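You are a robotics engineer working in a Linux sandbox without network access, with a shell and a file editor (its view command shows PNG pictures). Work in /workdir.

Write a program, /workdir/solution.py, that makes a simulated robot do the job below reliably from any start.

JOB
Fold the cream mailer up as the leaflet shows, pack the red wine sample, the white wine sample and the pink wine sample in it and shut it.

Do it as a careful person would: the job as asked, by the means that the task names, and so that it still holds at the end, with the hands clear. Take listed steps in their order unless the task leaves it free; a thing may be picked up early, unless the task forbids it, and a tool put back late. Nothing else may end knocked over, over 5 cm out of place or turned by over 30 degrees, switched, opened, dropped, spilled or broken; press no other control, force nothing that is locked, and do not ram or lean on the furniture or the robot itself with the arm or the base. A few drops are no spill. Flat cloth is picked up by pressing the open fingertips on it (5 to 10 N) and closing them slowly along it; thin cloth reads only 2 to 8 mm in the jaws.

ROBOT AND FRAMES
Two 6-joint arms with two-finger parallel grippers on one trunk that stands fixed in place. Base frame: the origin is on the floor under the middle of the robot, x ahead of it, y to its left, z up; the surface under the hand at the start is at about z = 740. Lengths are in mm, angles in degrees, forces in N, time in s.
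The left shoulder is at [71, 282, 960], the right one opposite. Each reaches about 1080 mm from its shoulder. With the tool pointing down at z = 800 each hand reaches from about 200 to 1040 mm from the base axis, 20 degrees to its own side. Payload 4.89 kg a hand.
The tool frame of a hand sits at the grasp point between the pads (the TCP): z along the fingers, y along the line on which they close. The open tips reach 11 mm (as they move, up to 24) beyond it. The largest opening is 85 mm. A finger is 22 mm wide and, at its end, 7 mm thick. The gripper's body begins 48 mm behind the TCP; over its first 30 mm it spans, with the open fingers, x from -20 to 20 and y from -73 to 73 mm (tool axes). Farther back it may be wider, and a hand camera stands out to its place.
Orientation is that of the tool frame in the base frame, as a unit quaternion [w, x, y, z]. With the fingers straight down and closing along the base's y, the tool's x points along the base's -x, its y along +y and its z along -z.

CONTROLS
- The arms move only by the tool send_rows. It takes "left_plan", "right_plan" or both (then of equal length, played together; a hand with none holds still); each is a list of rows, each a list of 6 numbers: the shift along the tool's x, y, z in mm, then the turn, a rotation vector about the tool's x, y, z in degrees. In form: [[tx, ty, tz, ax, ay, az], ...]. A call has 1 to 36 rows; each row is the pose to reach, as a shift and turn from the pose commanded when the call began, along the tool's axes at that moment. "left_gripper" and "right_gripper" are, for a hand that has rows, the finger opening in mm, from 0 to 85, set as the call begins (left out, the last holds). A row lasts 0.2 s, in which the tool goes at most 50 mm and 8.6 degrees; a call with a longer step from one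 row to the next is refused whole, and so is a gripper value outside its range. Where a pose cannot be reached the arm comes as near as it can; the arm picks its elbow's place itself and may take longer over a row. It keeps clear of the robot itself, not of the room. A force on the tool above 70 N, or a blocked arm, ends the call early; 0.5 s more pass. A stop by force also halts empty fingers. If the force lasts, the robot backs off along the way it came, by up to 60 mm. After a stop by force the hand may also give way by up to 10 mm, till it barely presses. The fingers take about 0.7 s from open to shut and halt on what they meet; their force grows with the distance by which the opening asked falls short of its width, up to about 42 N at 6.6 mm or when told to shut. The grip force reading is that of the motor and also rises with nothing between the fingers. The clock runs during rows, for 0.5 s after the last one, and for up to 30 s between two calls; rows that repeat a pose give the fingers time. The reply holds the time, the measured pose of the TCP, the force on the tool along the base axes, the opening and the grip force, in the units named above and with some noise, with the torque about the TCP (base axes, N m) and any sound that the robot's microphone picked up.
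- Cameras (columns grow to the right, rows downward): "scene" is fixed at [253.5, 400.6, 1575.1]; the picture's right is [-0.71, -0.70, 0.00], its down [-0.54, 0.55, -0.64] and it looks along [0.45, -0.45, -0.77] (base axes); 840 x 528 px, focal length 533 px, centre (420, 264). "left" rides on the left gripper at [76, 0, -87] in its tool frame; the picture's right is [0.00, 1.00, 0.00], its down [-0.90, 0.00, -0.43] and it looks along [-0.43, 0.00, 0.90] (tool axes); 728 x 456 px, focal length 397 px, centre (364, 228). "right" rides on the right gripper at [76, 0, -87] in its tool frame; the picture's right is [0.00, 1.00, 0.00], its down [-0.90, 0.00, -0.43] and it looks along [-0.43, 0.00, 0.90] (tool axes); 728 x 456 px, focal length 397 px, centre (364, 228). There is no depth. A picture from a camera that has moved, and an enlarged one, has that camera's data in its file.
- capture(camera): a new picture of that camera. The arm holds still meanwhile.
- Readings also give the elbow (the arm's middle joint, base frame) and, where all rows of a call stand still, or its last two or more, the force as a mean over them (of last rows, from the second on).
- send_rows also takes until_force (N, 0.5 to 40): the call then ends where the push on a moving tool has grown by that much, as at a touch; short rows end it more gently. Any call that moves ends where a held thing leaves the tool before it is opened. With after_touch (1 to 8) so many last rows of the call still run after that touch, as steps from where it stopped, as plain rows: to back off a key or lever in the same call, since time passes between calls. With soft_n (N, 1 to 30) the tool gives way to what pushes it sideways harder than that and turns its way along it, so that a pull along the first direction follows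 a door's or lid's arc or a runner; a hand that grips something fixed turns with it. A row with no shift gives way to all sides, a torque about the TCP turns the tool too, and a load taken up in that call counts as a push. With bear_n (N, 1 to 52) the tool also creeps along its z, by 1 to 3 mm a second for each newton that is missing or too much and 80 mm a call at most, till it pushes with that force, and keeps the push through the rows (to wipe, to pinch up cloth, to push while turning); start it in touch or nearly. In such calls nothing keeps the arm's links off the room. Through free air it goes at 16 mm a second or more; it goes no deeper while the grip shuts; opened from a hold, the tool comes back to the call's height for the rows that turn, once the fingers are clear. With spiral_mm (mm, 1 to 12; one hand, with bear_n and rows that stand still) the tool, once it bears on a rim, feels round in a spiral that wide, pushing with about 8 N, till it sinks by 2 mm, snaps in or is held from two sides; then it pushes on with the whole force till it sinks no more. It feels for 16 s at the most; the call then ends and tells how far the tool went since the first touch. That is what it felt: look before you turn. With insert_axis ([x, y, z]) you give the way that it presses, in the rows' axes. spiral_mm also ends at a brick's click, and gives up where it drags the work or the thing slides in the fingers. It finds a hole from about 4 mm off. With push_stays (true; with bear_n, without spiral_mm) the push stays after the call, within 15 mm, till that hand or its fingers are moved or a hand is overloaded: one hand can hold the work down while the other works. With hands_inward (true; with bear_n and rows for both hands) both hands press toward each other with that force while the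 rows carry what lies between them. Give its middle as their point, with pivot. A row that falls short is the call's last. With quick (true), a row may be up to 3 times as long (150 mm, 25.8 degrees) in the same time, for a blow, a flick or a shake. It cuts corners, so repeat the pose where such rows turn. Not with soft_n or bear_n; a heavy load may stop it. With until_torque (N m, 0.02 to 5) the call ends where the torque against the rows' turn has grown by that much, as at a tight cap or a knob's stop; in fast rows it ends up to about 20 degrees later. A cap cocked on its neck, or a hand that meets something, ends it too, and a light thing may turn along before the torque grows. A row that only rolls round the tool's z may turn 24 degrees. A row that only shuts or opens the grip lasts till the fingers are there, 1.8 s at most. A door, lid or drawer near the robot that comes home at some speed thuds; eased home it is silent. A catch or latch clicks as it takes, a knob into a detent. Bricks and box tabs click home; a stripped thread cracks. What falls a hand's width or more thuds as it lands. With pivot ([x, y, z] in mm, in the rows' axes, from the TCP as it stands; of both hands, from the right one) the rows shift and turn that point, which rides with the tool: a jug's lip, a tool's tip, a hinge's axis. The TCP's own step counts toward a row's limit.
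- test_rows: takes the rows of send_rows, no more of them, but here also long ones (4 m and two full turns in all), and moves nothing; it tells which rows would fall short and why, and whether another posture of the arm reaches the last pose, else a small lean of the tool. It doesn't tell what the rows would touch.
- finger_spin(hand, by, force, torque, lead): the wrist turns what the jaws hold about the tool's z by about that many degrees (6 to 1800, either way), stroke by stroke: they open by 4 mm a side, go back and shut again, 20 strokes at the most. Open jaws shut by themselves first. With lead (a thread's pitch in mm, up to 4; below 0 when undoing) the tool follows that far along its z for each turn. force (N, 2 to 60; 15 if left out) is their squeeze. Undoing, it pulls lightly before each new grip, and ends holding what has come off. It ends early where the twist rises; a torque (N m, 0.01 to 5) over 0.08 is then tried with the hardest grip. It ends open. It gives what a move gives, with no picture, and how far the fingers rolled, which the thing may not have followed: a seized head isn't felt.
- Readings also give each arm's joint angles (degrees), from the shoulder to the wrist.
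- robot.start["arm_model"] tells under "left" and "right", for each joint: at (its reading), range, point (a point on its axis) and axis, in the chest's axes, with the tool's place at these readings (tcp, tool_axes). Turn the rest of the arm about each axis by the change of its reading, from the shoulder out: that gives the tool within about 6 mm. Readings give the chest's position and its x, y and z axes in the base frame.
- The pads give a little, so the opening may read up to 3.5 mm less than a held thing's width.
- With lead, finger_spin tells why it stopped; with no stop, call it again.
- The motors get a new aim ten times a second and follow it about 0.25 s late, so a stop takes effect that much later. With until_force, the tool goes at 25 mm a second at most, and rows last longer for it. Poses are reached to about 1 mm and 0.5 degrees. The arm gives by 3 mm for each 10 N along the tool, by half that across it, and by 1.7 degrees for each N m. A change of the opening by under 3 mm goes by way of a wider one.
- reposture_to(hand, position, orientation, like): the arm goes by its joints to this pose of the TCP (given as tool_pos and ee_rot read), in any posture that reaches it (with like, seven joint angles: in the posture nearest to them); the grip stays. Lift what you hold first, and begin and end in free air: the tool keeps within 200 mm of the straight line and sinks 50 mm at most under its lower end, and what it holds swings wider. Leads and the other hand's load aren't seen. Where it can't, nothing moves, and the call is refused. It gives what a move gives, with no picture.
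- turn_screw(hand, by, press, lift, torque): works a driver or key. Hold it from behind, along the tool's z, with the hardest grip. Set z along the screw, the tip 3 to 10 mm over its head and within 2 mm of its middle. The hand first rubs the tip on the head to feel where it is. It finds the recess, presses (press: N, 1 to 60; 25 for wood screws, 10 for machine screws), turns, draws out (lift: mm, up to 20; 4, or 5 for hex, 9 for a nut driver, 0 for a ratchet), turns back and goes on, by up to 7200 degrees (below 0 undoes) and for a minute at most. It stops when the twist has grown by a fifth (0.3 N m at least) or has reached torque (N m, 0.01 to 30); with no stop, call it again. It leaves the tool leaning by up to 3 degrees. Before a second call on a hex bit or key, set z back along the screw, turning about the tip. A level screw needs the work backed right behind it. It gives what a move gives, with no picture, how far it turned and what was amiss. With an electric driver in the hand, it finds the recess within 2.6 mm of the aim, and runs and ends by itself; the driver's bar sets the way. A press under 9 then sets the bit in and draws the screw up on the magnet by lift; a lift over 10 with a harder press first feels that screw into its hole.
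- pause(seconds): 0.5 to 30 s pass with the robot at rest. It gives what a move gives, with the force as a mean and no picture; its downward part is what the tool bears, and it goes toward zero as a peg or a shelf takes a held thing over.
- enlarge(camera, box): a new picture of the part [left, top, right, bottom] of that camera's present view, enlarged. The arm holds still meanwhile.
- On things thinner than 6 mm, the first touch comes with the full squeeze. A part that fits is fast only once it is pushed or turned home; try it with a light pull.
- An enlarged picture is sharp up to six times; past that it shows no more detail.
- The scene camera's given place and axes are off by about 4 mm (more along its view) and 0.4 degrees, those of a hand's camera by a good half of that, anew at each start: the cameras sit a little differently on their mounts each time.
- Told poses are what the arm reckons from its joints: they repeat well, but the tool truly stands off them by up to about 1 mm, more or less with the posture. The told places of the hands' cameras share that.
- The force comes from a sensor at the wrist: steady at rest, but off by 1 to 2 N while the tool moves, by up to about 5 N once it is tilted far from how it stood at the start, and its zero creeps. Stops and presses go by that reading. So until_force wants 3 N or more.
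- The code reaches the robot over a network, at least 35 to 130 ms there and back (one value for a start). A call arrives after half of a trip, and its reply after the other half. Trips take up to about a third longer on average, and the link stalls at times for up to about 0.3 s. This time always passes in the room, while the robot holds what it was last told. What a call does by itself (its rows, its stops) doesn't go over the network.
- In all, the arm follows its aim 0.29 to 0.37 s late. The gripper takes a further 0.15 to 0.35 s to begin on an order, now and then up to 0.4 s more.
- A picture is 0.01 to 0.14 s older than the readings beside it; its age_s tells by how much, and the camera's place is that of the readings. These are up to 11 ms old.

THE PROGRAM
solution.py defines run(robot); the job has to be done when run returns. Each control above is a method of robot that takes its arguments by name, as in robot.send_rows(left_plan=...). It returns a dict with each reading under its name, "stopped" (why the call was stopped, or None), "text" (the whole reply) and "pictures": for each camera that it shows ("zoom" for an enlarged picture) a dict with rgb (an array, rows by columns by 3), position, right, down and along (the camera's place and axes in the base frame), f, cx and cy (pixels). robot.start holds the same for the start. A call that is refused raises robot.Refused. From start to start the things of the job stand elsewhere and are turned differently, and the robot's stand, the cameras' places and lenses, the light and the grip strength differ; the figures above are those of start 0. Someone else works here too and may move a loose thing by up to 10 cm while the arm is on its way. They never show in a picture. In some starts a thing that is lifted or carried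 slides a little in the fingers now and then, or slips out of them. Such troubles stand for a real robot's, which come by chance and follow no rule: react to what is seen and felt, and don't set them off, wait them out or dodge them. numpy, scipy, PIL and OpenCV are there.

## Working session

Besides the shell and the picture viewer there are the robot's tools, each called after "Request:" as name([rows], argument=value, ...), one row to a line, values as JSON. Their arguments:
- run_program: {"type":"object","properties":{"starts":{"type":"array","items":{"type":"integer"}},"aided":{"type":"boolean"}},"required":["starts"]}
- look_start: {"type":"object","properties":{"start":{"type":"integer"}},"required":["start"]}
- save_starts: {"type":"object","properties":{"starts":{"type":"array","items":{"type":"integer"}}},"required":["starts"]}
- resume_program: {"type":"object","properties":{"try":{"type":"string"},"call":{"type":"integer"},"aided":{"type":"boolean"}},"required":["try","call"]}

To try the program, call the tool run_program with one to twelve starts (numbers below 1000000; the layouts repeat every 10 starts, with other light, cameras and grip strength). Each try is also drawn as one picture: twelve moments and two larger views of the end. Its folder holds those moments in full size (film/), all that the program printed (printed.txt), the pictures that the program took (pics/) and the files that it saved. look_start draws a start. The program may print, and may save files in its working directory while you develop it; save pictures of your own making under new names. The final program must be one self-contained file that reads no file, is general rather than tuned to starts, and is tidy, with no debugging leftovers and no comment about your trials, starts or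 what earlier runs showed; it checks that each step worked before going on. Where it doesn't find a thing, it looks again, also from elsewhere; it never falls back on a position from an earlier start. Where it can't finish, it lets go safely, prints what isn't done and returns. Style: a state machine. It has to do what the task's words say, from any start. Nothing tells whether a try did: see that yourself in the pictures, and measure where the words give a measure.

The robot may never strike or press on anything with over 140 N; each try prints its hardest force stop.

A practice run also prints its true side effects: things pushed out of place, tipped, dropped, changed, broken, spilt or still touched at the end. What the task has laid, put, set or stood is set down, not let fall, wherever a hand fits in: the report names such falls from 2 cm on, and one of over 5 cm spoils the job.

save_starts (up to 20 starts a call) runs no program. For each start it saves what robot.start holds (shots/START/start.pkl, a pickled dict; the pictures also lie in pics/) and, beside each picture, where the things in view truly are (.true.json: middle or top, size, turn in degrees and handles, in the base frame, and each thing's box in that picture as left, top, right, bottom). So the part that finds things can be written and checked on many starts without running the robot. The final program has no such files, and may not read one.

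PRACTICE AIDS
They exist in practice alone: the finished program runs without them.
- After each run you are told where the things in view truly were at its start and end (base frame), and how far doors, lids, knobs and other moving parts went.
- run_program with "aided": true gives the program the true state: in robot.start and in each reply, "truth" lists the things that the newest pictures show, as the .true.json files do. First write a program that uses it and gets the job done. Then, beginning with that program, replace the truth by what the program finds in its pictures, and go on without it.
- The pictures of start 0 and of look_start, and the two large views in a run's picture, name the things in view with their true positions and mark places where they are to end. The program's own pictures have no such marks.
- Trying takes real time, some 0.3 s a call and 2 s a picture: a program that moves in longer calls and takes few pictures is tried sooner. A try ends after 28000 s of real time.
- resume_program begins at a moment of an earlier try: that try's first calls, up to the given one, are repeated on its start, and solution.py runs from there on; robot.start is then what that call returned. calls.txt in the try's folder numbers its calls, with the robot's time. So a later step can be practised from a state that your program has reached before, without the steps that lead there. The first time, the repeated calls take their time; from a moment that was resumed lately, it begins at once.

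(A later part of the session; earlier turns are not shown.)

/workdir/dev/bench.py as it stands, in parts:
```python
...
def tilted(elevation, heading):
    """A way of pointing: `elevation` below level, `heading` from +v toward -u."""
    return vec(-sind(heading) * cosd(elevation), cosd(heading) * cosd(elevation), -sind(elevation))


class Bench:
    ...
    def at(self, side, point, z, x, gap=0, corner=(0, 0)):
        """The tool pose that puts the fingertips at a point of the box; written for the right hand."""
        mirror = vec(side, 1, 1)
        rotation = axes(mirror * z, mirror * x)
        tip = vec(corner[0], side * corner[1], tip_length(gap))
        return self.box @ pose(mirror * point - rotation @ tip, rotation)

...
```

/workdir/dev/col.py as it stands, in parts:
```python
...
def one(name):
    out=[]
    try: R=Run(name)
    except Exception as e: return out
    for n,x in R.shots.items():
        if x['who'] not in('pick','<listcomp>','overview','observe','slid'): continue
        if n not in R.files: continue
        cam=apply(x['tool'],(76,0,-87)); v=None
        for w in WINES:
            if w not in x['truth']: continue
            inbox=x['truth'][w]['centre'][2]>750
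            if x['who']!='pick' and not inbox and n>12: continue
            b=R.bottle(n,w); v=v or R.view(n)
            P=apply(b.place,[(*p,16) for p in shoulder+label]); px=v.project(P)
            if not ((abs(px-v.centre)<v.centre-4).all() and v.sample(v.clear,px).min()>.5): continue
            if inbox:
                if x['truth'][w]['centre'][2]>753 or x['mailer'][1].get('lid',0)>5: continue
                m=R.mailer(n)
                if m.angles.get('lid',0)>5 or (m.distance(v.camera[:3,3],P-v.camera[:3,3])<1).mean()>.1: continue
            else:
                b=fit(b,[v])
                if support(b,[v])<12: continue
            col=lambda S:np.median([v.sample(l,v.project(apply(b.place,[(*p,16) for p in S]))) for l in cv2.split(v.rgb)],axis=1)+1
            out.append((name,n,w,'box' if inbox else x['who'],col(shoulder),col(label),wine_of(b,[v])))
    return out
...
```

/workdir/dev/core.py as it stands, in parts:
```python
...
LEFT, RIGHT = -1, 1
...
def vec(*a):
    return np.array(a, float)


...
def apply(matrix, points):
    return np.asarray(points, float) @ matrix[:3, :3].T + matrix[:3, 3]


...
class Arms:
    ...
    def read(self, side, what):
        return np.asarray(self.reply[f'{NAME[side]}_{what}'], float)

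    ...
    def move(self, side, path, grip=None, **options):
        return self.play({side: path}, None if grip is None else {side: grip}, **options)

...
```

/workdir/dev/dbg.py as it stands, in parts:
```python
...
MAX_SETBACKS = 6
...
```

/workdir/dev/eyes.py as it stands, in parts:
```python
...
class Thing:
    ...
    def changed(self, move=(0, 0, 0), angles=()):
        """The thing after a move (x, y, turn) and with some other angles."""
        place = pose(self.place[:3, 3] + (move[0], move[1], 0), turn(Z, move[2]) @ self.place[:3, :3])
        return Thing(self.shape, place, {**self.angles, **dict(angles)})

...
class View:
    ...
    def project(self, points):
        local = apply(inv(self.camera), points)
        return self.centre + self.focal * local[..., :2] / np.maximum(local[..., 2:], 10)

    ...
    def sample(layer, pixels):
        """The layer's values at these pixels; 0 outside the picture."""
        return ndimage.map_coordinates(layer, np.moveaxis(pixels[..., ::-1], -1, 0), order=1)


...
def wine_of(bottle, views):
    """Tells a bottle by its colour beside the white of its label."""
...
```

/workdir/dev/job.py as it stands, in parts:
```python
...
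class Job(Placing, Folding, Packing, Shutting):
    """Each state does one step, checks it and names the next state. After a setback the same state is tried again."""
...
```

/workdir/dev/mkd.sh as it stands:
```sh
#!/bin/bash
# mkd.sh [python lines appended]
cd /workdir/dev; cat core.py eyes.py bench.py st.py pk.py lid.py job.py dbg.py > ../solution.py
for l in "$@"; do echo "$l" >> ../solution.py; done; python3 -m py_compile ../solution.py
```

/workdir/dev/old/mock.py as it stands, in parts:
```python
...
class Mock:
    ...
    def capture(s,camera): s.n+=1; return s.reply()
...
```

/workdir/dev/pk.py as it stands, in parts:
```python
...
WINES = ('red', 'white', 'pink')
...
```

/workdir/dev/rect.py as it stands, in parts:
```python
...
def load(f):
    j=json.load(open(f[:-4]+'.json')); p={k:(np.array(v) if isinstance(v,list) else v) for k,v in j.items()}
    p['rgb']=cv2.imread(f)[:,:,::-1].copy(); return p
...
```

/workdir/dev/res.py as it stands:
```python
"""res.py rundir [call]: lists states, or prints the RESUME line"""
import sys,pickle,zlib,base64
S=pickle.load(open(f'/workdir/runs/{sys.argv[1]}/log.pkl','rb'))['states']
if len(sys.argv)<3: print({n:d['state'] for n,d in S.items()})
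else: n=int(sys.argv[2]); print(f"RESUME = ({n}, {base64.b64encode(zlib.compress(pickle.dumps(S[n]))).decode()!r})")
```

```bash
cd /workdir/runs; S="s/\['stopped in row ([0-9]+) \((left|right) hand\): the held thing left.*/LEFT-TOOL \1 \2/"; awk '/^#(23[4-9]|24[0-5]|25[4-8]|26[89]|27[0-9]|28[0-7]|32[2-9]|33[0-3]) /' 048_start39/trace.txt | sed -E "$S; s/'stops so far[^']*'//" | cut -c1-150
```

```text
#234 t=414 lock_wall | l*[-99.4   0.5  13. ] F[ -4.8 -10.6  38.3] g9.1 | r[97.6 -0.8 50.7] F[-0.1  1.7  1.5] g17.8 
#235   peek lwt=63.6 liw=116.2 rwt=1.1 riw=1.2
#235 !! SETBACK the left inner wall does not click into its slots []
#237 t=417 withdraw | l*[-99.1   1.2  14.4] F[0.4 0.6 0.4] g33.9 | r[97.5 -0.3 50.8] F[0.1 1.  2.8] g17.5 
#238 t=418 withdraw | l*[-99.4  -0.   77.1] F[-0.4  0.9 -0.5] g33.9 | r[97.6 -0.5 50. ] F[0.2 0.4 1.5] g17.8 
#239 t=421 withdraw | l*[-99.5  -0.  276.7] F[ 0.1  0.2 -0.6] g33.9 | r[97.5 -0.4 50.2] F[-0.2  0.9  1.4] g17.8 
#240 t=423 withdraw | l[-99.4   0.  276.5] F[ 0.4  0.4 -0.6] g33.9 | r*[97.6 -0.4 50.7] F[-0.3  0.5  0.5] g33.9 
#241 t=424 withdraw | l[-99.4   0.1 276.5] F[-0.5  0.5 -0.1] g33.9 | r*[ 97.5  -0.3 131.1] F[-0.5  0.3  0.2] g33.9 
#242 t=426 withdraw | l[-99.4   0.  276.5] F[-0.4  0.8  0.2] g33.9 | r*[ 97.3  -0.6 277. ] F[-0.5  0.1  0. ] g33.9 
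#243 t=429 observe | l*[-189.5  -31.5  310.3] F[ 0.7  0.4 -0.2] g0.0 | r*[188.7 -28.9 310.6] F[-1.   0.2 -0.4] g0.0 
#245 observe s161 1.7s box [627.6  16.8] -94.4 err [-1.4 -1.2] 0.6 bw=63/63 fw=72/69 lbe=75/79 lfe=81/88 liw=67/68 low=48/50 lwt=39/40 rbe=78/71 rfe=7
#245 == roll_inner_walls (808 s real)
#254 t=445 stand_walls | l[-182.6  -35.6  310. ] F[0.7 0.4 0.1] g0.0 | r*[97.9  0.1 50.3] F[-0.6  0.8  2.7] g17.5 
#255 t=449 roll_wall | l*[-180.    -0.3   53.1] F[ 1.  -0.9 -0.3] g51.4 | r[98.1  0.  49.8] F[-0.3 -0.   1.4] g17.8 
#256 t=453 roll_wall | l*[-76.6   0.6  73.2] F[ 7.6 -8.9 32.9] g54.2 | r[98.2 -0.5 50.4] F[-0.4 -0.   0.1] g17.8 
#257 t=456 roll_wall | l*[-79.6   3.   49.5] F[ 2.4 -4.5 42.1] g57.0 | r[98.2 -0.2 50.6] F[-0.2  1.7  0.3] g17.5 
#258 t=458 lock_wall | l*[-81.    3.1  49.4] F[ -7.3 -10.7  56.7] g52.8 | r[98.  -0.4 50.7] F[ 0.1  2.2 -0.1] g17.5 
#268 t=472 lock_wall | l*[-84.5   5.9  49.7] F[-17.3  -2.7  57.3] g52.5 | r[97.2 -0.4 50.6] F[0.5 2.4 1.2] g17.5 
#269 t=473 lock_wall | l*[-84.5   5.9  49.8] F[-8.6 -4.6 63.2] g52.8 | r[97.5 -0.6 50.6] F[0.7 2.4 0.9] g17.5 
#270 t=474 lock_wall | l*[-84.6   5.8  49.7] F[ 1.5 -3.4 66.6] g52.5 | r[97.6 -0.6 50.6] F[0.6 2.6 0.8] g17.5 
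#271 t=476 lock_wall | l*[-84.9   6.   49.7] F[10.8 -3.9 66.1] g52.5 | r[97.7 -0.6 50.6] F[0.7 2.2 1.7] g17.5 
#272 t=477 lock_wall | l*[-88.6   6.3  49.4] F[19.7 -1.1 65.3] g52.1 | r[97.8 -1.2 50.2] F[-0.2  0.3  0.1] g17.8 
#273 t=479 lock_wall | l*[-84.6   6.5  49.5] F[-18.4  -3.2  56.8] g52.8 | r[97.2 -0.5 50.5] F[0.2 2.2 0.8] g17.5 
#274 t=480 lock_wall | l*[-84.6   6.5  49.5] F[-6.8 -2.9 64.4] g52.8 | r[97.5 -0.7 50.6] F[0.6 2.3 1.3] g17.5 
#275 t=482 lock_wall | l*[-84.7   6.6  49.5] F[ 2.1 -3.3 66.1] g52.5 | r[97.6 -0.7 50.6] F[0.3 2.4 0.8] g17.5 
#276 t=483 lock_wall | l*[-85.    6.5  49.6] F[11.9 -0.5 65.7] g52.5 | r[97.7 -0.9 50.6] F[0.2 1.7 1. ] g17.5 
#277 t=484 lock_wall | l*[-88.7   8.1  51.9] F[-0.5  0.4  9.3] g48.3 | r[97.1 -0.2 49.7] F[0.4 0.6 1. ] g17.5 [, 'stopped in row 3 (left hand): the fo
#277 !! SETBACK a move was stopped: stopped in row 3 (left hand): the force on the tool passed its limit at 70 N (the readings are from after the stop
#279 t=486 withdraw | l*[-91.4   7.2  90.3] F[-0.4  1.5 -2. ] g0.0 | r[97.1  0.5 48.6] F[ 0.1  1.2 -0.4] g17.8 [, 'stopped in row 4 (left hand): the h
#280 t=487 withdraw | l*[-93.8   5.5 128.7] F[ 0.3 -0.2 -0.4] g0.0 | r*[96.6 -1.  50.6] F[ 0.  -0.1  0.2] g17.8 []
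#281 t=489 withdraw | l*[-94.6   4.6 276.2] F[-0.4  0.8  0.1] g0.0 | r[96.6 -1.  50.6] F[-0.6  0.1 -0.1] g17.8 []
#282 t=491 withdraw | l[-94.6   4.7 276.3] F[ 0.2  0.8 -0.3] g0.0 | r*[96.6 -1.  51.7] F[-0.6 -0.   0.1] g33.9 []
#283 t=493 withdraw | l[-94.6   4.7 276.3] F[ 0.1  0.5 -0.2] g0.0 | r*[ 97.   -0.8 131.6] F[-0.3 -0.1 -0.4] g33.9 []
#284 t=495 withdraw | l[-94.6   4.7 276.3] F[ 0.5  0.7 -0.6] g0.0 | r*[ 97.3  -1.1 277.5] F[-0.2  0.1 -0.3] g33.9 []
#285 t=497 observe | l*[-186.2  -46.1  309.9] F[0.3 0.7 0.1] g0.0 | r*[191.4 -15.9 311. ] F[-1.   0.6 -1. ] g0.0 []
#287 observe s131 1.8s box [632.8   1.6] -93.9 err [-1.2 -0.4] 0.1 bw=64/64 fw=72/67 lbe=87/86 lfe=87/88 liw=68/71 low=58/58 lwt=39/21 rbe=78/76 rfe=7
#287 == roll_inner_walls (924 s real)
#322 t=558 lock_wall | l*[-87.6   0.4  18.5] F[2.  0.4 4.1] g44.8 | r[98.1 -0.7 51. ] F[-0.3 -1.3  2.7] g17.8 []
#323 t=560 lock_wall | l*[-91.9   0.3  18.3] F[1.  1.5 2.4] g43.8 | r[98.1 -0.7 51.1] F[-0.1 -1.4  2.7] g17.8 []
#324 t=562 lock_wall | l*[-99.3  -0.2  17.2] F[-3.5  0.4  6.3] g24.5 | r[98.2 -0.6 51. ] F[ 0.1 -1.3  3.3] g17.8 []
#324 !! SETBACK the left inner wall does not click into its slots []
#326 t=566 withdraw | l*[-99.3   0.4  20.1] F[2.5 0.7 3.7] g34.6 | r[98.1 -0.6 50.8] F[ 0.  -0.5  1.8] g17.8 []
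#327 t=568 withdraw | l*[-98.3  -0.8  95.8] F[-0.   0.7 -0.1] g34.6 | r[97.9 -0.5 50.3] F[-0.1 -0.3  0.5] g17.8 []
#328 t=570 withdraw | l*[-99.   -2.2 276.7] F[ 0.6  0.4 -0.2] g34.3 | r[98.  -0.4 50.3] F[-0.5 -0.   0.5] g17.8 ['heard: thud', ]
#329 t=573 withdraw | l[-98.9  -1.9 276.7] F[ 0.3  0.5 -0.2] g34.3 | r*[98.  -0.5 51.3] F[-0.3  0.3  0.4] g33.9 []
#330 t=574 withdraw | l[-98.9  -2.1 276.7] F[ 0.4  1.  -0.5] g34.3 | r*[ 98.3  -0.9 131.8] F[-0.2  0.1  0.4] g33.9 []
#331 t=576 withdraw | l[-98.9  -2.1 276.7] F[0.6 0.7 0.2] g34.3 | r*[ 98.   -0.9 277.6] F[-0.1 -0.2 -0.1] g33.9 []
#332 t=579 observe | l*[-186.9  -45.2  309.7] F[1.  0.7 0.1] g0.0 | r*[191.1 -17.3 311.3] F[-1.1  0.2 -0.8] g0.0 []
```

```bash
cd /workdir/dev; python3 res.py 048_start31; python3 res.py 048_start31 175 > r175.txt; python3 res.py 048_start39 | cut -c1-300; cat > x11.py <<'E'
STOP_AT = 'fetch_bottle'; MAX_SETBACKS = 0
def lock_wall(self, side):
    a = self.arms
    hold = lambda u, up, gap, lean: self.at(side, vec(u, 25 * lean / 35, up), tilted(90 - lean, 0), -Y, gap, (0, gap / 2))
    clicks = a.clicks
    for gap, u, up, lean in ((44, 60, 21, 0), (36, 68, 20, 10), (28, 75, 24, 25), (18, 84, 28, 35)):
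        a.move(side, [hold(u, up, gap, lean)], grip=gap, rest=2)
    a.move(side, [hold(94.5, 28, 10, 35)], grip=0, rest=2)
    a.move(side, [hold(94.5, 28, 10, 35)], grip=8, rest=2)
    for height in range(24, -5, -4):
        a.move(side, [hold(94.5, height, 10, 35)], speed=2, rest=2)
        if a.read(side, 'force')[2] > 40: break
    a.robot.capture(camera='left')
    raise Quit
Job.lock_wall = lock_wall
E
./mkd.sh "$(cat r175.txt)" "$(cat x11.py)"; cat > /workdir/dev/tl.sh <<'E'
#!/bin/bash
# tl.sh run [pattern]
grep -E "${2:-.}" /workdir/runs/$1*/trace.txt | sed -E "s/\['stopped in row ([0-9]+) \((left|right) hand\): the held thing left.*/LEFT-TOOL \1 \2/; s/'stops so far[^']*'//; s/\"?'?stopped in row ([0-9]+) \((left|right) hand\): the force on the tool changed.*/TOUCH \1/; s/ +/ /g" | cut -c1-${3:-170}
E
chmod +x tl.sh
```

```text
{0: 'survey', 9: 'make_room', 21: 'make_room', 48: 'make_room', 71: 'place_blank', 85: 'raise_back_wall', 104: 'raise_front_wall', 117: 'fold_ears', 149: 'raise_outer_walls', 175: 'roll_inner_walls', 260: 'roll_inner_walls', 342: 'roll_inner_walls', 425: 'roll_inner_walls', 508: 'roll_inner_walls'}
{0: 'survey', 9: 'make_room', 23: 'place_blank', 73: 'raise_back_wall', 92: 'raise_front_wall', 105: 'fold_ears', 137: 'raise_outer_walls', 163: 'roll_inner_walls', 245: 'roll_inner_walls', 287: 'roll_inner_walls', 337: 'roll_inner_walls', 353: 'roll_inner_walls', 369: 'roll_inner_walls'}
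```

Request:
resume_program(try="048_start31", call=175, aided=true)

```text
start 31: the program ran to its end; ended at 365 s after 40 calls; force stops 0; side effects: club box right front ear is still touched; club box right back ear is still touched; club box left side is still touched; club box left roll is still touched; club box left inner is still touched; picture: runs/049_start31/film.png
truly, at the start (base frame, mm): cream mailer middle [736.0, -152.0, 741.0], turned -91.0 degrees; red wine sample middle [775.0, 181.0, 748.0], turned 91.0 degrees; cream mailer inside top [740.0, -152.0, 743.0], turned -91.0 degrees; white wine sample middle [949.0, 209.0, 748.0], turned -85.0 degrees; pink wine sample middle [802.0, -473.0, 748.0], turned -7.0 degrees; cream mailer right inner wall middle [732.0, -359.0, 741.0], turned to 0.0 degrees (shut 90.0, open 0.0); cream mailer right wall top middle [733.0, -324.0, 741.0], turned to 0.0 degrees (shut 90.0, open 0.0); cream mailer right front ear middle [644.0, -276.0, 741.0], turned to -0.0 degrees (shut 90.0, open 0.0); cream mailer right outer wall middle [733.0, -288.0, 741.0], turned to -0.0 degrees (shut 90.0, open 0.0); cream mailer left inner wall middle [739.0, 55.0, 741.0], turned to 0.0 degrees (shut 90.0, open 0.0); cream mailer right back ear middle [823.0, -279.0, 741.0], turned to 0.0 degrees (shut 90.0, open 0.0); cream mailer left wall top middle [738.0, 20.0, 741.0], turned to 0.0 degrees (shut 90.0, open 0.0); cream mailer front wall middle [645.0, -150.0, 741.0], turned to 0.0 degrees (shut 90.0, open 0.0); cream mailer left front ear middle [648.0, -24.0, 741.0], turned to -0.0 degrees (shut 90.0, open 0.0); cream mailer left outer wall middle [738.0, -16.0, 741.0], turned to -0.0 degrees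 (shut 90.0, open 0.0); cream mailer back wall middle [827.0, -153.0, 741.0], turned to -0.0 degrees (shut 90.0, open 0.0)
truly, at the end (base frame, mm): cream mailer middle [643.0, -55.0, 741.0], turned -93.0 degrees; red wine sample middle [790.0, 292.0, 748.0], turned 90.0 degrees; cream mailer inside top [647.0, -55.0, 743.0], turned -93.0 degrees; white wine sample middle [949.0, 209.0, 748.0], turned -85.0 degrees; pink wine sample middle [802.0, -473.0, 748.0], turned -7.0 degrees; cream mailer left inner wall middle [647.0, 42.0, 774.0], turned to 88.3 degrees (shut 90.0, open 0.0); cream mailer left outer wall middle [647.0, 48.0, 774.0], turned to 90.4 degrees (shut 90.0, open 0.0); cream mailer left front ear middle [616.0, 47.0, 772.0], turned to 90.0 degrees (shut 90.0, open 0.0); cream mailer right front ear middle [607.0, -152.0, 772.0], turned to 91.6 degrees (shut 90.0, open 0.0); cream mailer right back ear middle [672.0, -158.0, 774.0], turned to 85.4 degrees (shut 90.0, open 0.0); cream mailer right outer wall middle [637.0, -182.0, 763.0], turned to 41.1 degrees (shut 90.0, open 0.0); cream mailer right wall top middle [636.0, -209.0, 787.0], turned to 1.2 degrees (shut 90.0, open 0.0); cream mailer right inner wall middle [635.0, -235.0, 811.0], turned to 1.2 degrees (shut 90.0, open 0.0); cream mailer right lid wing middle [700.0, -173.0, 864.0], turned to 1.2 degrees (shut 90.0, open 0.0); cream mailer front wall middle [585.0, -52.0, 774.0], turned to 91.2 degrees (shut 90.0, open 0.0); cream mailer back wall middle [702.0, -57.0, 774.0], turned to 87.9 degrees (shut 90.0, open 0.0)
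truly, parts that move: cream mailer right inner wall turns from 90 (shut) to 0 (open) degrees: 0 at the start, 0 to 5 on the way, 1.2 at the end; cream mailer right wall top turns from 90 (shut) to 0 (open) degrees: 0 at the start, 0 to 5.7 on the way, 1.2 at the end; cream mailer right front ear turns from 90 (shut) to 0 (open) degrees: -0 at the start, -2.1 to 158.5 on the way, 91.6 at the end; cream mailer right outer wall turns from 90 (shut) to 0 (open) degrees: -0 at the start, -0 to 90.8 on the way, 41.1 at the end; cream mailer left inner wall turns from 90 (shut) to 0 (open) degrees: 0 at the start, 0 to 109.8 on the way, 88.3 at the end; cream mailer right back ear turns from 90 (shut) to 0 (open) degrees: 0 at the start, -1.1 to 152.9 on the way, 85.4 at the end; cream mailer left wall top turns from 90 (shut) to 0 (open) degrees: 0 at the start, 0 to 92.1 on the way, 92.1 at the end; cream mailer front wall turns from 90 (shut) to 0 (open) degrees: 0 at the start, 0 to 135.6 on the way, 91.2 at the end
```

```bash
cd /workdir/dev; ./tl.sh 049 "lock_wall|peek"; python3 - <<'E'
import cv2,glob,numpy as np
F=sorted(glob.glob('/workdir/runs/049_start31/pics/*.png')); s=[f for f in F if 'scene' in f][-1]; l=[f for f in F if 'left' in f][-1]
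a=cv2.imread(s); b=cv2.imread(l); G=sorted(glob.glob('/workdir/runs/049_start31/film/*')); print([g.split('/')[-1] for g in G])
cv2.imwrite('/workdir/pics/m.png',np.hstack([cv2.resize(a[130:400,300:620],(540,456)),b]))
E
```

```text
#190 t=342 lock_wall | l*[-83.1 -0.2 23.9] F[-2.5 -0.3 3.8] g46.5 | r[97.3 -0. 52.2] F[0.3 0. 6.5] g17.1 
#191 t=343 lock_wall | l*[-85.3 5.9 21.7] F[-0.1 0.7 1. ] g36.7 | r[96.8 0. 53.7] F[-0.2 0.1 4.4] g16.5 LEFT-TOOL 4 left
#192 t=344 lock_wall | l*[-85.8 7.1 21.3] F[0.3 0.7 3. ] g36.7 | r*[97.7 1.1 52.2] F[-1.1 -0.3 10. ] g16.8 
#193 t=346 lock_wall | l*[-88.9 17.6 24.7] F[1.4 0.3 2.3] g28.8 | r[98. 1. 52.1] F[-0.5 -0.5 9.6] g16.8 
#194 t=347 lock_wall | l*[-93. 24.1 29.2] F[ 3.4 -0.7 3.8] g19.6 | r[97.9 0.9 52. ] F[-0.6 -0.5 9.7] g17.6 
#195 t=350 lock_wall | l*[-100.3 24.7 29.9] F[-2.1 -1.7 4.8] g10.1 | r[98.7 0.5 51.3] F[-0.3 -0.7 8. ] g19.3 
#196 peek lwt=70.2 liw=109.8 rwt=1.2 riw=1.2
#197 t=351 lock_wall | l*[-100.4 24.7 30. ] F[0.2 0.1 2.3] g10.1 | r[98.7 0.5 51.2] F[ 0.1 -0.7 7.7] g19.3 
#198 peek lwt=70.3 liw=109.8 rwt=1.2 riw=1.2
#199 t=353 lock_wall | l*[-100. 25.3 27.3] F[-2.2 0.2 8.4] g10.4 | r[98.7 0.4 51.2] F[ 0.3 -0.7 7.6] g19.3 
#200 peek lwt=71.2 liw=108.9 rwt=1.2 riw=1.2
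#201 t=354 lock_wall | l*[-100. 25.2 22.9] F[-1.6 0.2 7.8] g10.4 | r[98.7 0.4 51.2] F[ 0.3 -0.6 7.9] g19.3 
#202 peek lwt=72.3 liw=107.8 rwt=1.2 riw=1.2
#203 t=356 lock_wall | l*[-99.9 25.1 19.4] F[-2. -0.6 8.7] g10.4 | r[98.7 0.4 51.2] F[ 0.5 -0.6 7.5] g19.3 
#204 peek lwt=72.9 liw=107.2 rwt=1.2 riw=1.2
#205 t=358 lock_wall | l*[-100.1 25.3 16.6] F[-1.9 1.1 10.7] g10.4 | r[98.7 0.4 51.2] F[ 0.4 -0.4 7.5] g19.3 
#206 peek lwt=76.6 liw=103.6 rwt=1.2 riw=1.2
#207 t=359 lock_wall | l*[-100. 25.2 15.8] F[-2.6 -0.5 17.8] g10.4 | r[98.7 0.2 51.2] F[ 0.4 -0.5 7. ] g19.3 ['heard: click, click']
#208 peek lwt=79.8 liw=100.5 rwt=1.2 riw=1.2
#209 t=361 lock_wall | l*[-99.9 25.1 15.2] F[-1.3 -2. 23.6] g10.4 | r[98.7 0.2 51.2] F[-0.2 -0.3 6.6] g19.3 
#210 peek lwt=81.4 liw=98.9 rwt=1.2 riw=1.2
#211 t=363 lock_wall | l*[-99.6 24.8 14.5] F[-2.6 -2.1 30.7] g10.4 | r[98.8 0.1 51.2] F[ 0. -0.3 6.9] g19.3 
#212 peek lwt=87.3 liw=93.1 rwt=1.2 riw=1.2
#213 t=364 lock_wall | l*[-99.8 24.9 13.7] F[-3.5 -3.2 39.3] g10.4 | r[98.8 0. 51.2] F[0.3 0. 6.4] g19.3 
#214 peek lwt=92.0 liw=88.4 rwt=1.2 riw=1.2
['00_0s.png', '01_29s.png', '02_60s.png', '03_85s.png', '04_110s.png', '05_142s.png', '06_197s.png', '07_248s.png', '08_308s.png', '09_351s.png', '10_359s.png', '11_365s.png']
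```

View /workdir/pics/m.png

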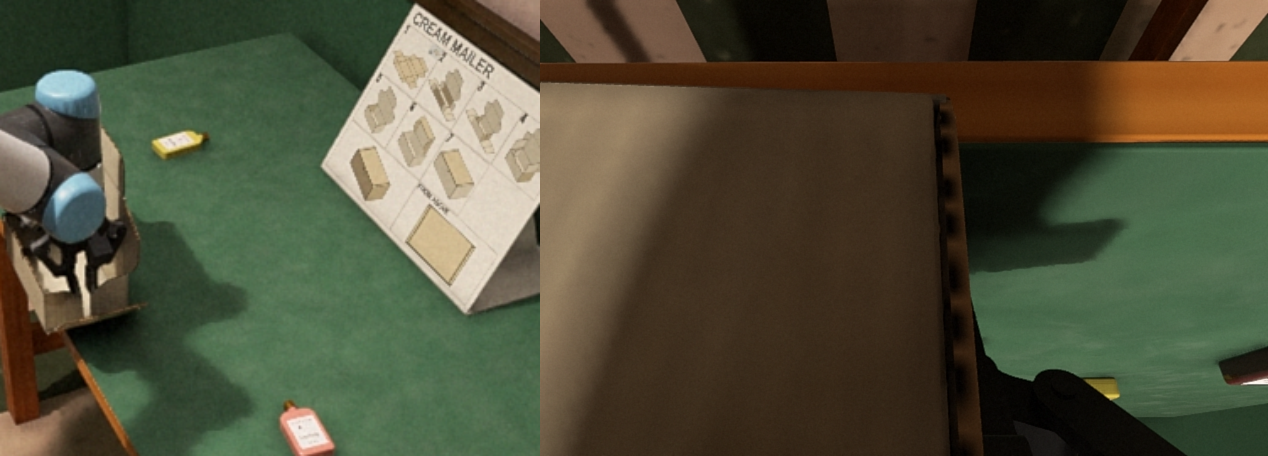

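```bash
cd /workdir/dev; cat ed.py; (time python3 col.py) 2>&1 | tail -32 | cut -c1-150; python3 - <<'E'
import pickle,numpy as np,cv2
D=pickle.load(open('/tmp/col.pkl','rb'))
im=np.full((500,1000,3),255,np.uint8); C={'red':(0,0,160),'pink':(200,120,255),'white':(0,200,200)}
for d in D:
    r,g,b=np.log(d[4]/d[5])
    cv2.circle(im,(int(100+(r-g)*230),int(200-(b-g)*200)),2,C[d[2]],-1)
    cv2.circle(im,(int(550+(r-g)*230),int(60-(g)*140)),2,C[d[2]],-1)
cv2.imwrite('/workdir/pics/m.png',im)
for d in D:
    if d[6]!=d[2]: print(d[:4],d[6],np.round(np.log(d[4]/d[5]),2))
E
```

```text
def rep(f, *pairs):
    s = open('/workdir/dev/' + f).read()
    for a, b in zip(pairs[::2], pairs[1::2]):
        assert s.count(a) == 1, (f, s.count(a), a)
        s = s.replace(a, b)
    open('/workdir/dev/' + f, 'w').write(s)
red overview 52 wrong 1 
   r/g [1.15, 1.57, 2.38, 3.81, 3.94] b/g [0.63, 0.72, 0.88, 1.25, 1.31] 
   rel r/g [1.05, 1.48, 2.29, 3.66, 3.83] rel b/g [0.75, 0.77, 0.92, 1.23, 1.29] 
   g/label [0.07, 0.08, 0.15, 0.26, 0.3] r/label [0.24, 0.26, 0.33, 0.42, 0.45]
white pick 60 wrong 0 
   r/g [1.02, 1.07, 1.18, 1.33, 1.4] b/g [0.34, 0.37, 0.42, 0.51, 0.58] 
   rel r/g [0.97, 1.0, 1.06, 1.13, 1.16] rel b/g [0.41, 0.42, 0.45, 0.58, 0.62] 
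   g/label [0.59, 0.66, 0.91, 1.27, 1.52] r/label [0.68, 0.74, 0.97, 1.32, 1.49]
white box 92 wrong 0 
   r/g [1.0, 1.04, 1.08, 1.15, 1.17] b/g [0.39, 0.41, 0.48, 0.59, 0.61] 
   rel r/g [1.0, 1.03, 1.06, 1.08, 1.09] rel b/g [0.41, 0.45, 0.5, 0.59, 0.62] 
   g/label [0.8, 0.84, 0.89, 0.97, 1.0] r/label [0.86, 0.89, 0.94, 1.0, 1.01]
white overview 48 wrong 0 
   r/g [1.0, 1.02, 1.09, 1.26, 1.36] b/g [0.4, 0.41, 0.48, 0.58, 0.61] 
   rel r/g [0.94, 0.99, 1.05, 1.1, 1.14] rel b/g [0.44, 0.45, 0.51, 0.59, 0.63] 
   g/label [0.69, 0.78, 0.93, 1.11, 1.25] r/label [0.78, 0.84, 0.97, 1.13, 1.17]
pink pick 58 wrong 0 
   r/g [1.21, 1.28, 1.6, 1.91, 2.06] b/g [0.77, 0.78, 0.88, 0.95, 0.95] 
   rel r/g [1.18, 1.25, 1.57, 1.79, 1.86] rel b/g [0.83, 0.86, 0.91, 0.93, 0.95] 
   g/label [0.34, 0.41, 0.63, 0.83, 0.88] r/label [0.62, 0.73, 0.97, 1.18, 1.25]
pink box 148 wrong 0 
   r/g [1.14, 1.2, 1.42, 1.57, 1.62] b/g [0.78, 0.8, 0.87, 0.92, 0.94] 
   rel r/g [1.14, 1.18, 1.39, 1.51, 1.61] rel b/g [0.84, 0.85, 0.88, 0.93, 0.95] 
   g/label [0.56, 0.63, 0.7, 0.85, 0.87] r/label [0.9, 0.95, 0.98, 1.01, 1.01]
pink overview 55 wrong 0 
   r/g [1.17, 1.2, 1.47, 1.96, 2.01] b/g [0.76, 0.78, 0.88, 0.92, 0.96] 
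   rel r/g [1.15, 1.19, 1.44, 1.77, 1.83] rel b/g [0.85, 0.85, 0.89, 0.92, 0.93] 
   g/label [0.46, 0.5, 0.67, 0.83, 0.87] r/label [0.82, 0.85, 0.97, 1.01, 1.03]

real	0m27.902s
user	0m37.972s
sys	0m14.730s
('048_start30', 225, 'red', 'pick') pink [-0.41 -0.82 -0.79]
('048_start30', 250, 'red', 'pick') pink [-0.39 -0.81 -0.76]
('048_start30', 275, 'red', 'pick') pink [-0.41 -0.83 -0.8 ]
('048_start30', 300, 'red', 'pick') pink [-0.41 -0.83 -0.79]
('048_start30', 325, 'red', 'pick') pink [-0.39 -0.77 -0.74]
('048_start30', 350, 'red', 'pick') pink [-0.41 -0.83 -0.8 ]
('048_start39', 3, 'red', 'overview') None [-1.14 -1.19 -1.31]
```

View /workdir/pics/m.png

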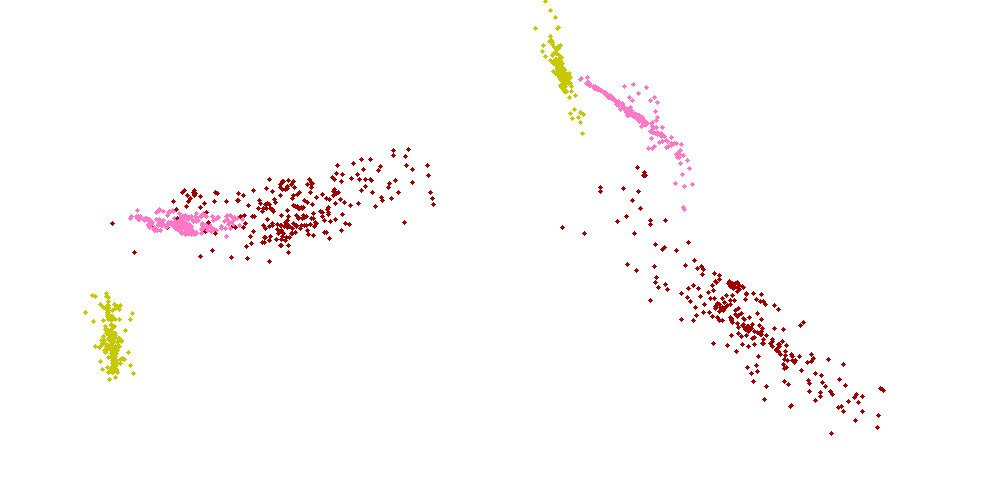

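```bash
cd /workdir/dev; python3 - <<'E'
s=open('col.py').read()
s=s.replace("out.append((name,n,w,'box' if inbox else x['who'],col(shoulder),col(label),wine_of(b,[v])))",
"""raw=lambda S,h=16:np.array([v.sample(l,v.project(apply(b.place,[(*p,h) for p in S]))) for l in cv2.split(v.rgb)])+1
            S=np.array(shoulder,float); loc=np.median(raw(S)/np.max([raw(np.clip(S,(-k,-36+j),(k,6-j))) for k,j in((9,2),(13,0),(11,5))],axis=0),axis=1)
            cap=[(u,q) for u in(-3,0,3) for q in(37,40,43)]; anti=[(u,-18-q) for u,q in cap]
            out.append((name,n,w,'box' if inbox else x['who'],col(shoulder),col(label),wine_of(b,[v]),loc,np.median(raw(cap,13),axis=1),np.median(raw(anti,13),axis=1)))""")
s=s[:s.index("    for w in WINES:\n        for k")]
open('col2.py','w').write(s)
E
python3 col2.py; python3 - <<'E'
import pickle,numpy as np,cv2
D=pickle.load(open('/tmp/col.pkl','rb'))
im=np.full((450,1100,3),255,np.uint8); C={'red':(0,0,160),'pink':(200,120,255),'white':(0,200,200)}
q=lambda a:np.round(np.percentile(a,[0,5,50,95,100]),2).tolist()
for d in D:
    r,g,b=np.log(d[7])
    cv2.circle(im,(int(50+(r-g)*230),int(60-(r)*200)),2,C[d[2]],-1)
    if d[3]=='box':
        for c,k in((d[8],(0,140,255)),(d[9],(120,120,120))):
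            r,g,b=c; cv2.circle(im,(int(600+(r/g-.8)*400),int(450-b/g*400)),2,k,-1)
cv2.imwrite('/workdir/pics/m.png',im)
for w in C: L=np.array([d[7] for d in D if d[2]==w]); print(w,'r',q(L[:,0]),'r/g',q(L[:,0]/L[:,1]),'b/g',q(L[:,2]/L[:,1]))
for k in(8,9): L=np.array([d[k] for d in D if d[3]=='box']); print('r/g',q(L[:,0]/L[:,1]),'b/g',q(L[:,2]/L[:,1]),'b/r',q(L[:,2]/L[:,0]))
E
```

```text
53 710
red r [0.22, 0.26, 0.34, 0.45, 0.49] r/g [1.07, 1.57, 2.33, 3.51, 4.21] b/g [0.75, 0.8, 0.95, 1.12, 1.37]
pink r [0.81, 0.89, 0.97, 1.0, 1.15] r/g [1.14, 1.18, 1.43, 1.72, 1.82] b/g [0.83, 0.84, 0.89, 0.93, 0.96]
white r [0.74, 0.84, 0.93, 1.01, 1.62] r/g [1.0, 1.03, 1.06, 1.1, 1.16] b/g [0.41, 0.43, 0.48, 0.59, 0.62]
r/g [1.1, 1.15, 1.34, 1.51, 1.59] b/g [0.22, 0.27, 0.36, 0.52, 0.7] b/r [0.14, 0.18, 0.27, 0.46, 0.62]
r/g [0.95, 1.1, 1.18, 1.26, 1.35] b/g [0.6, 0.66, 0.76, 0.84, 0.86] b/r [0.47, 0.54, 0.65, 0.74, 0.77]
```

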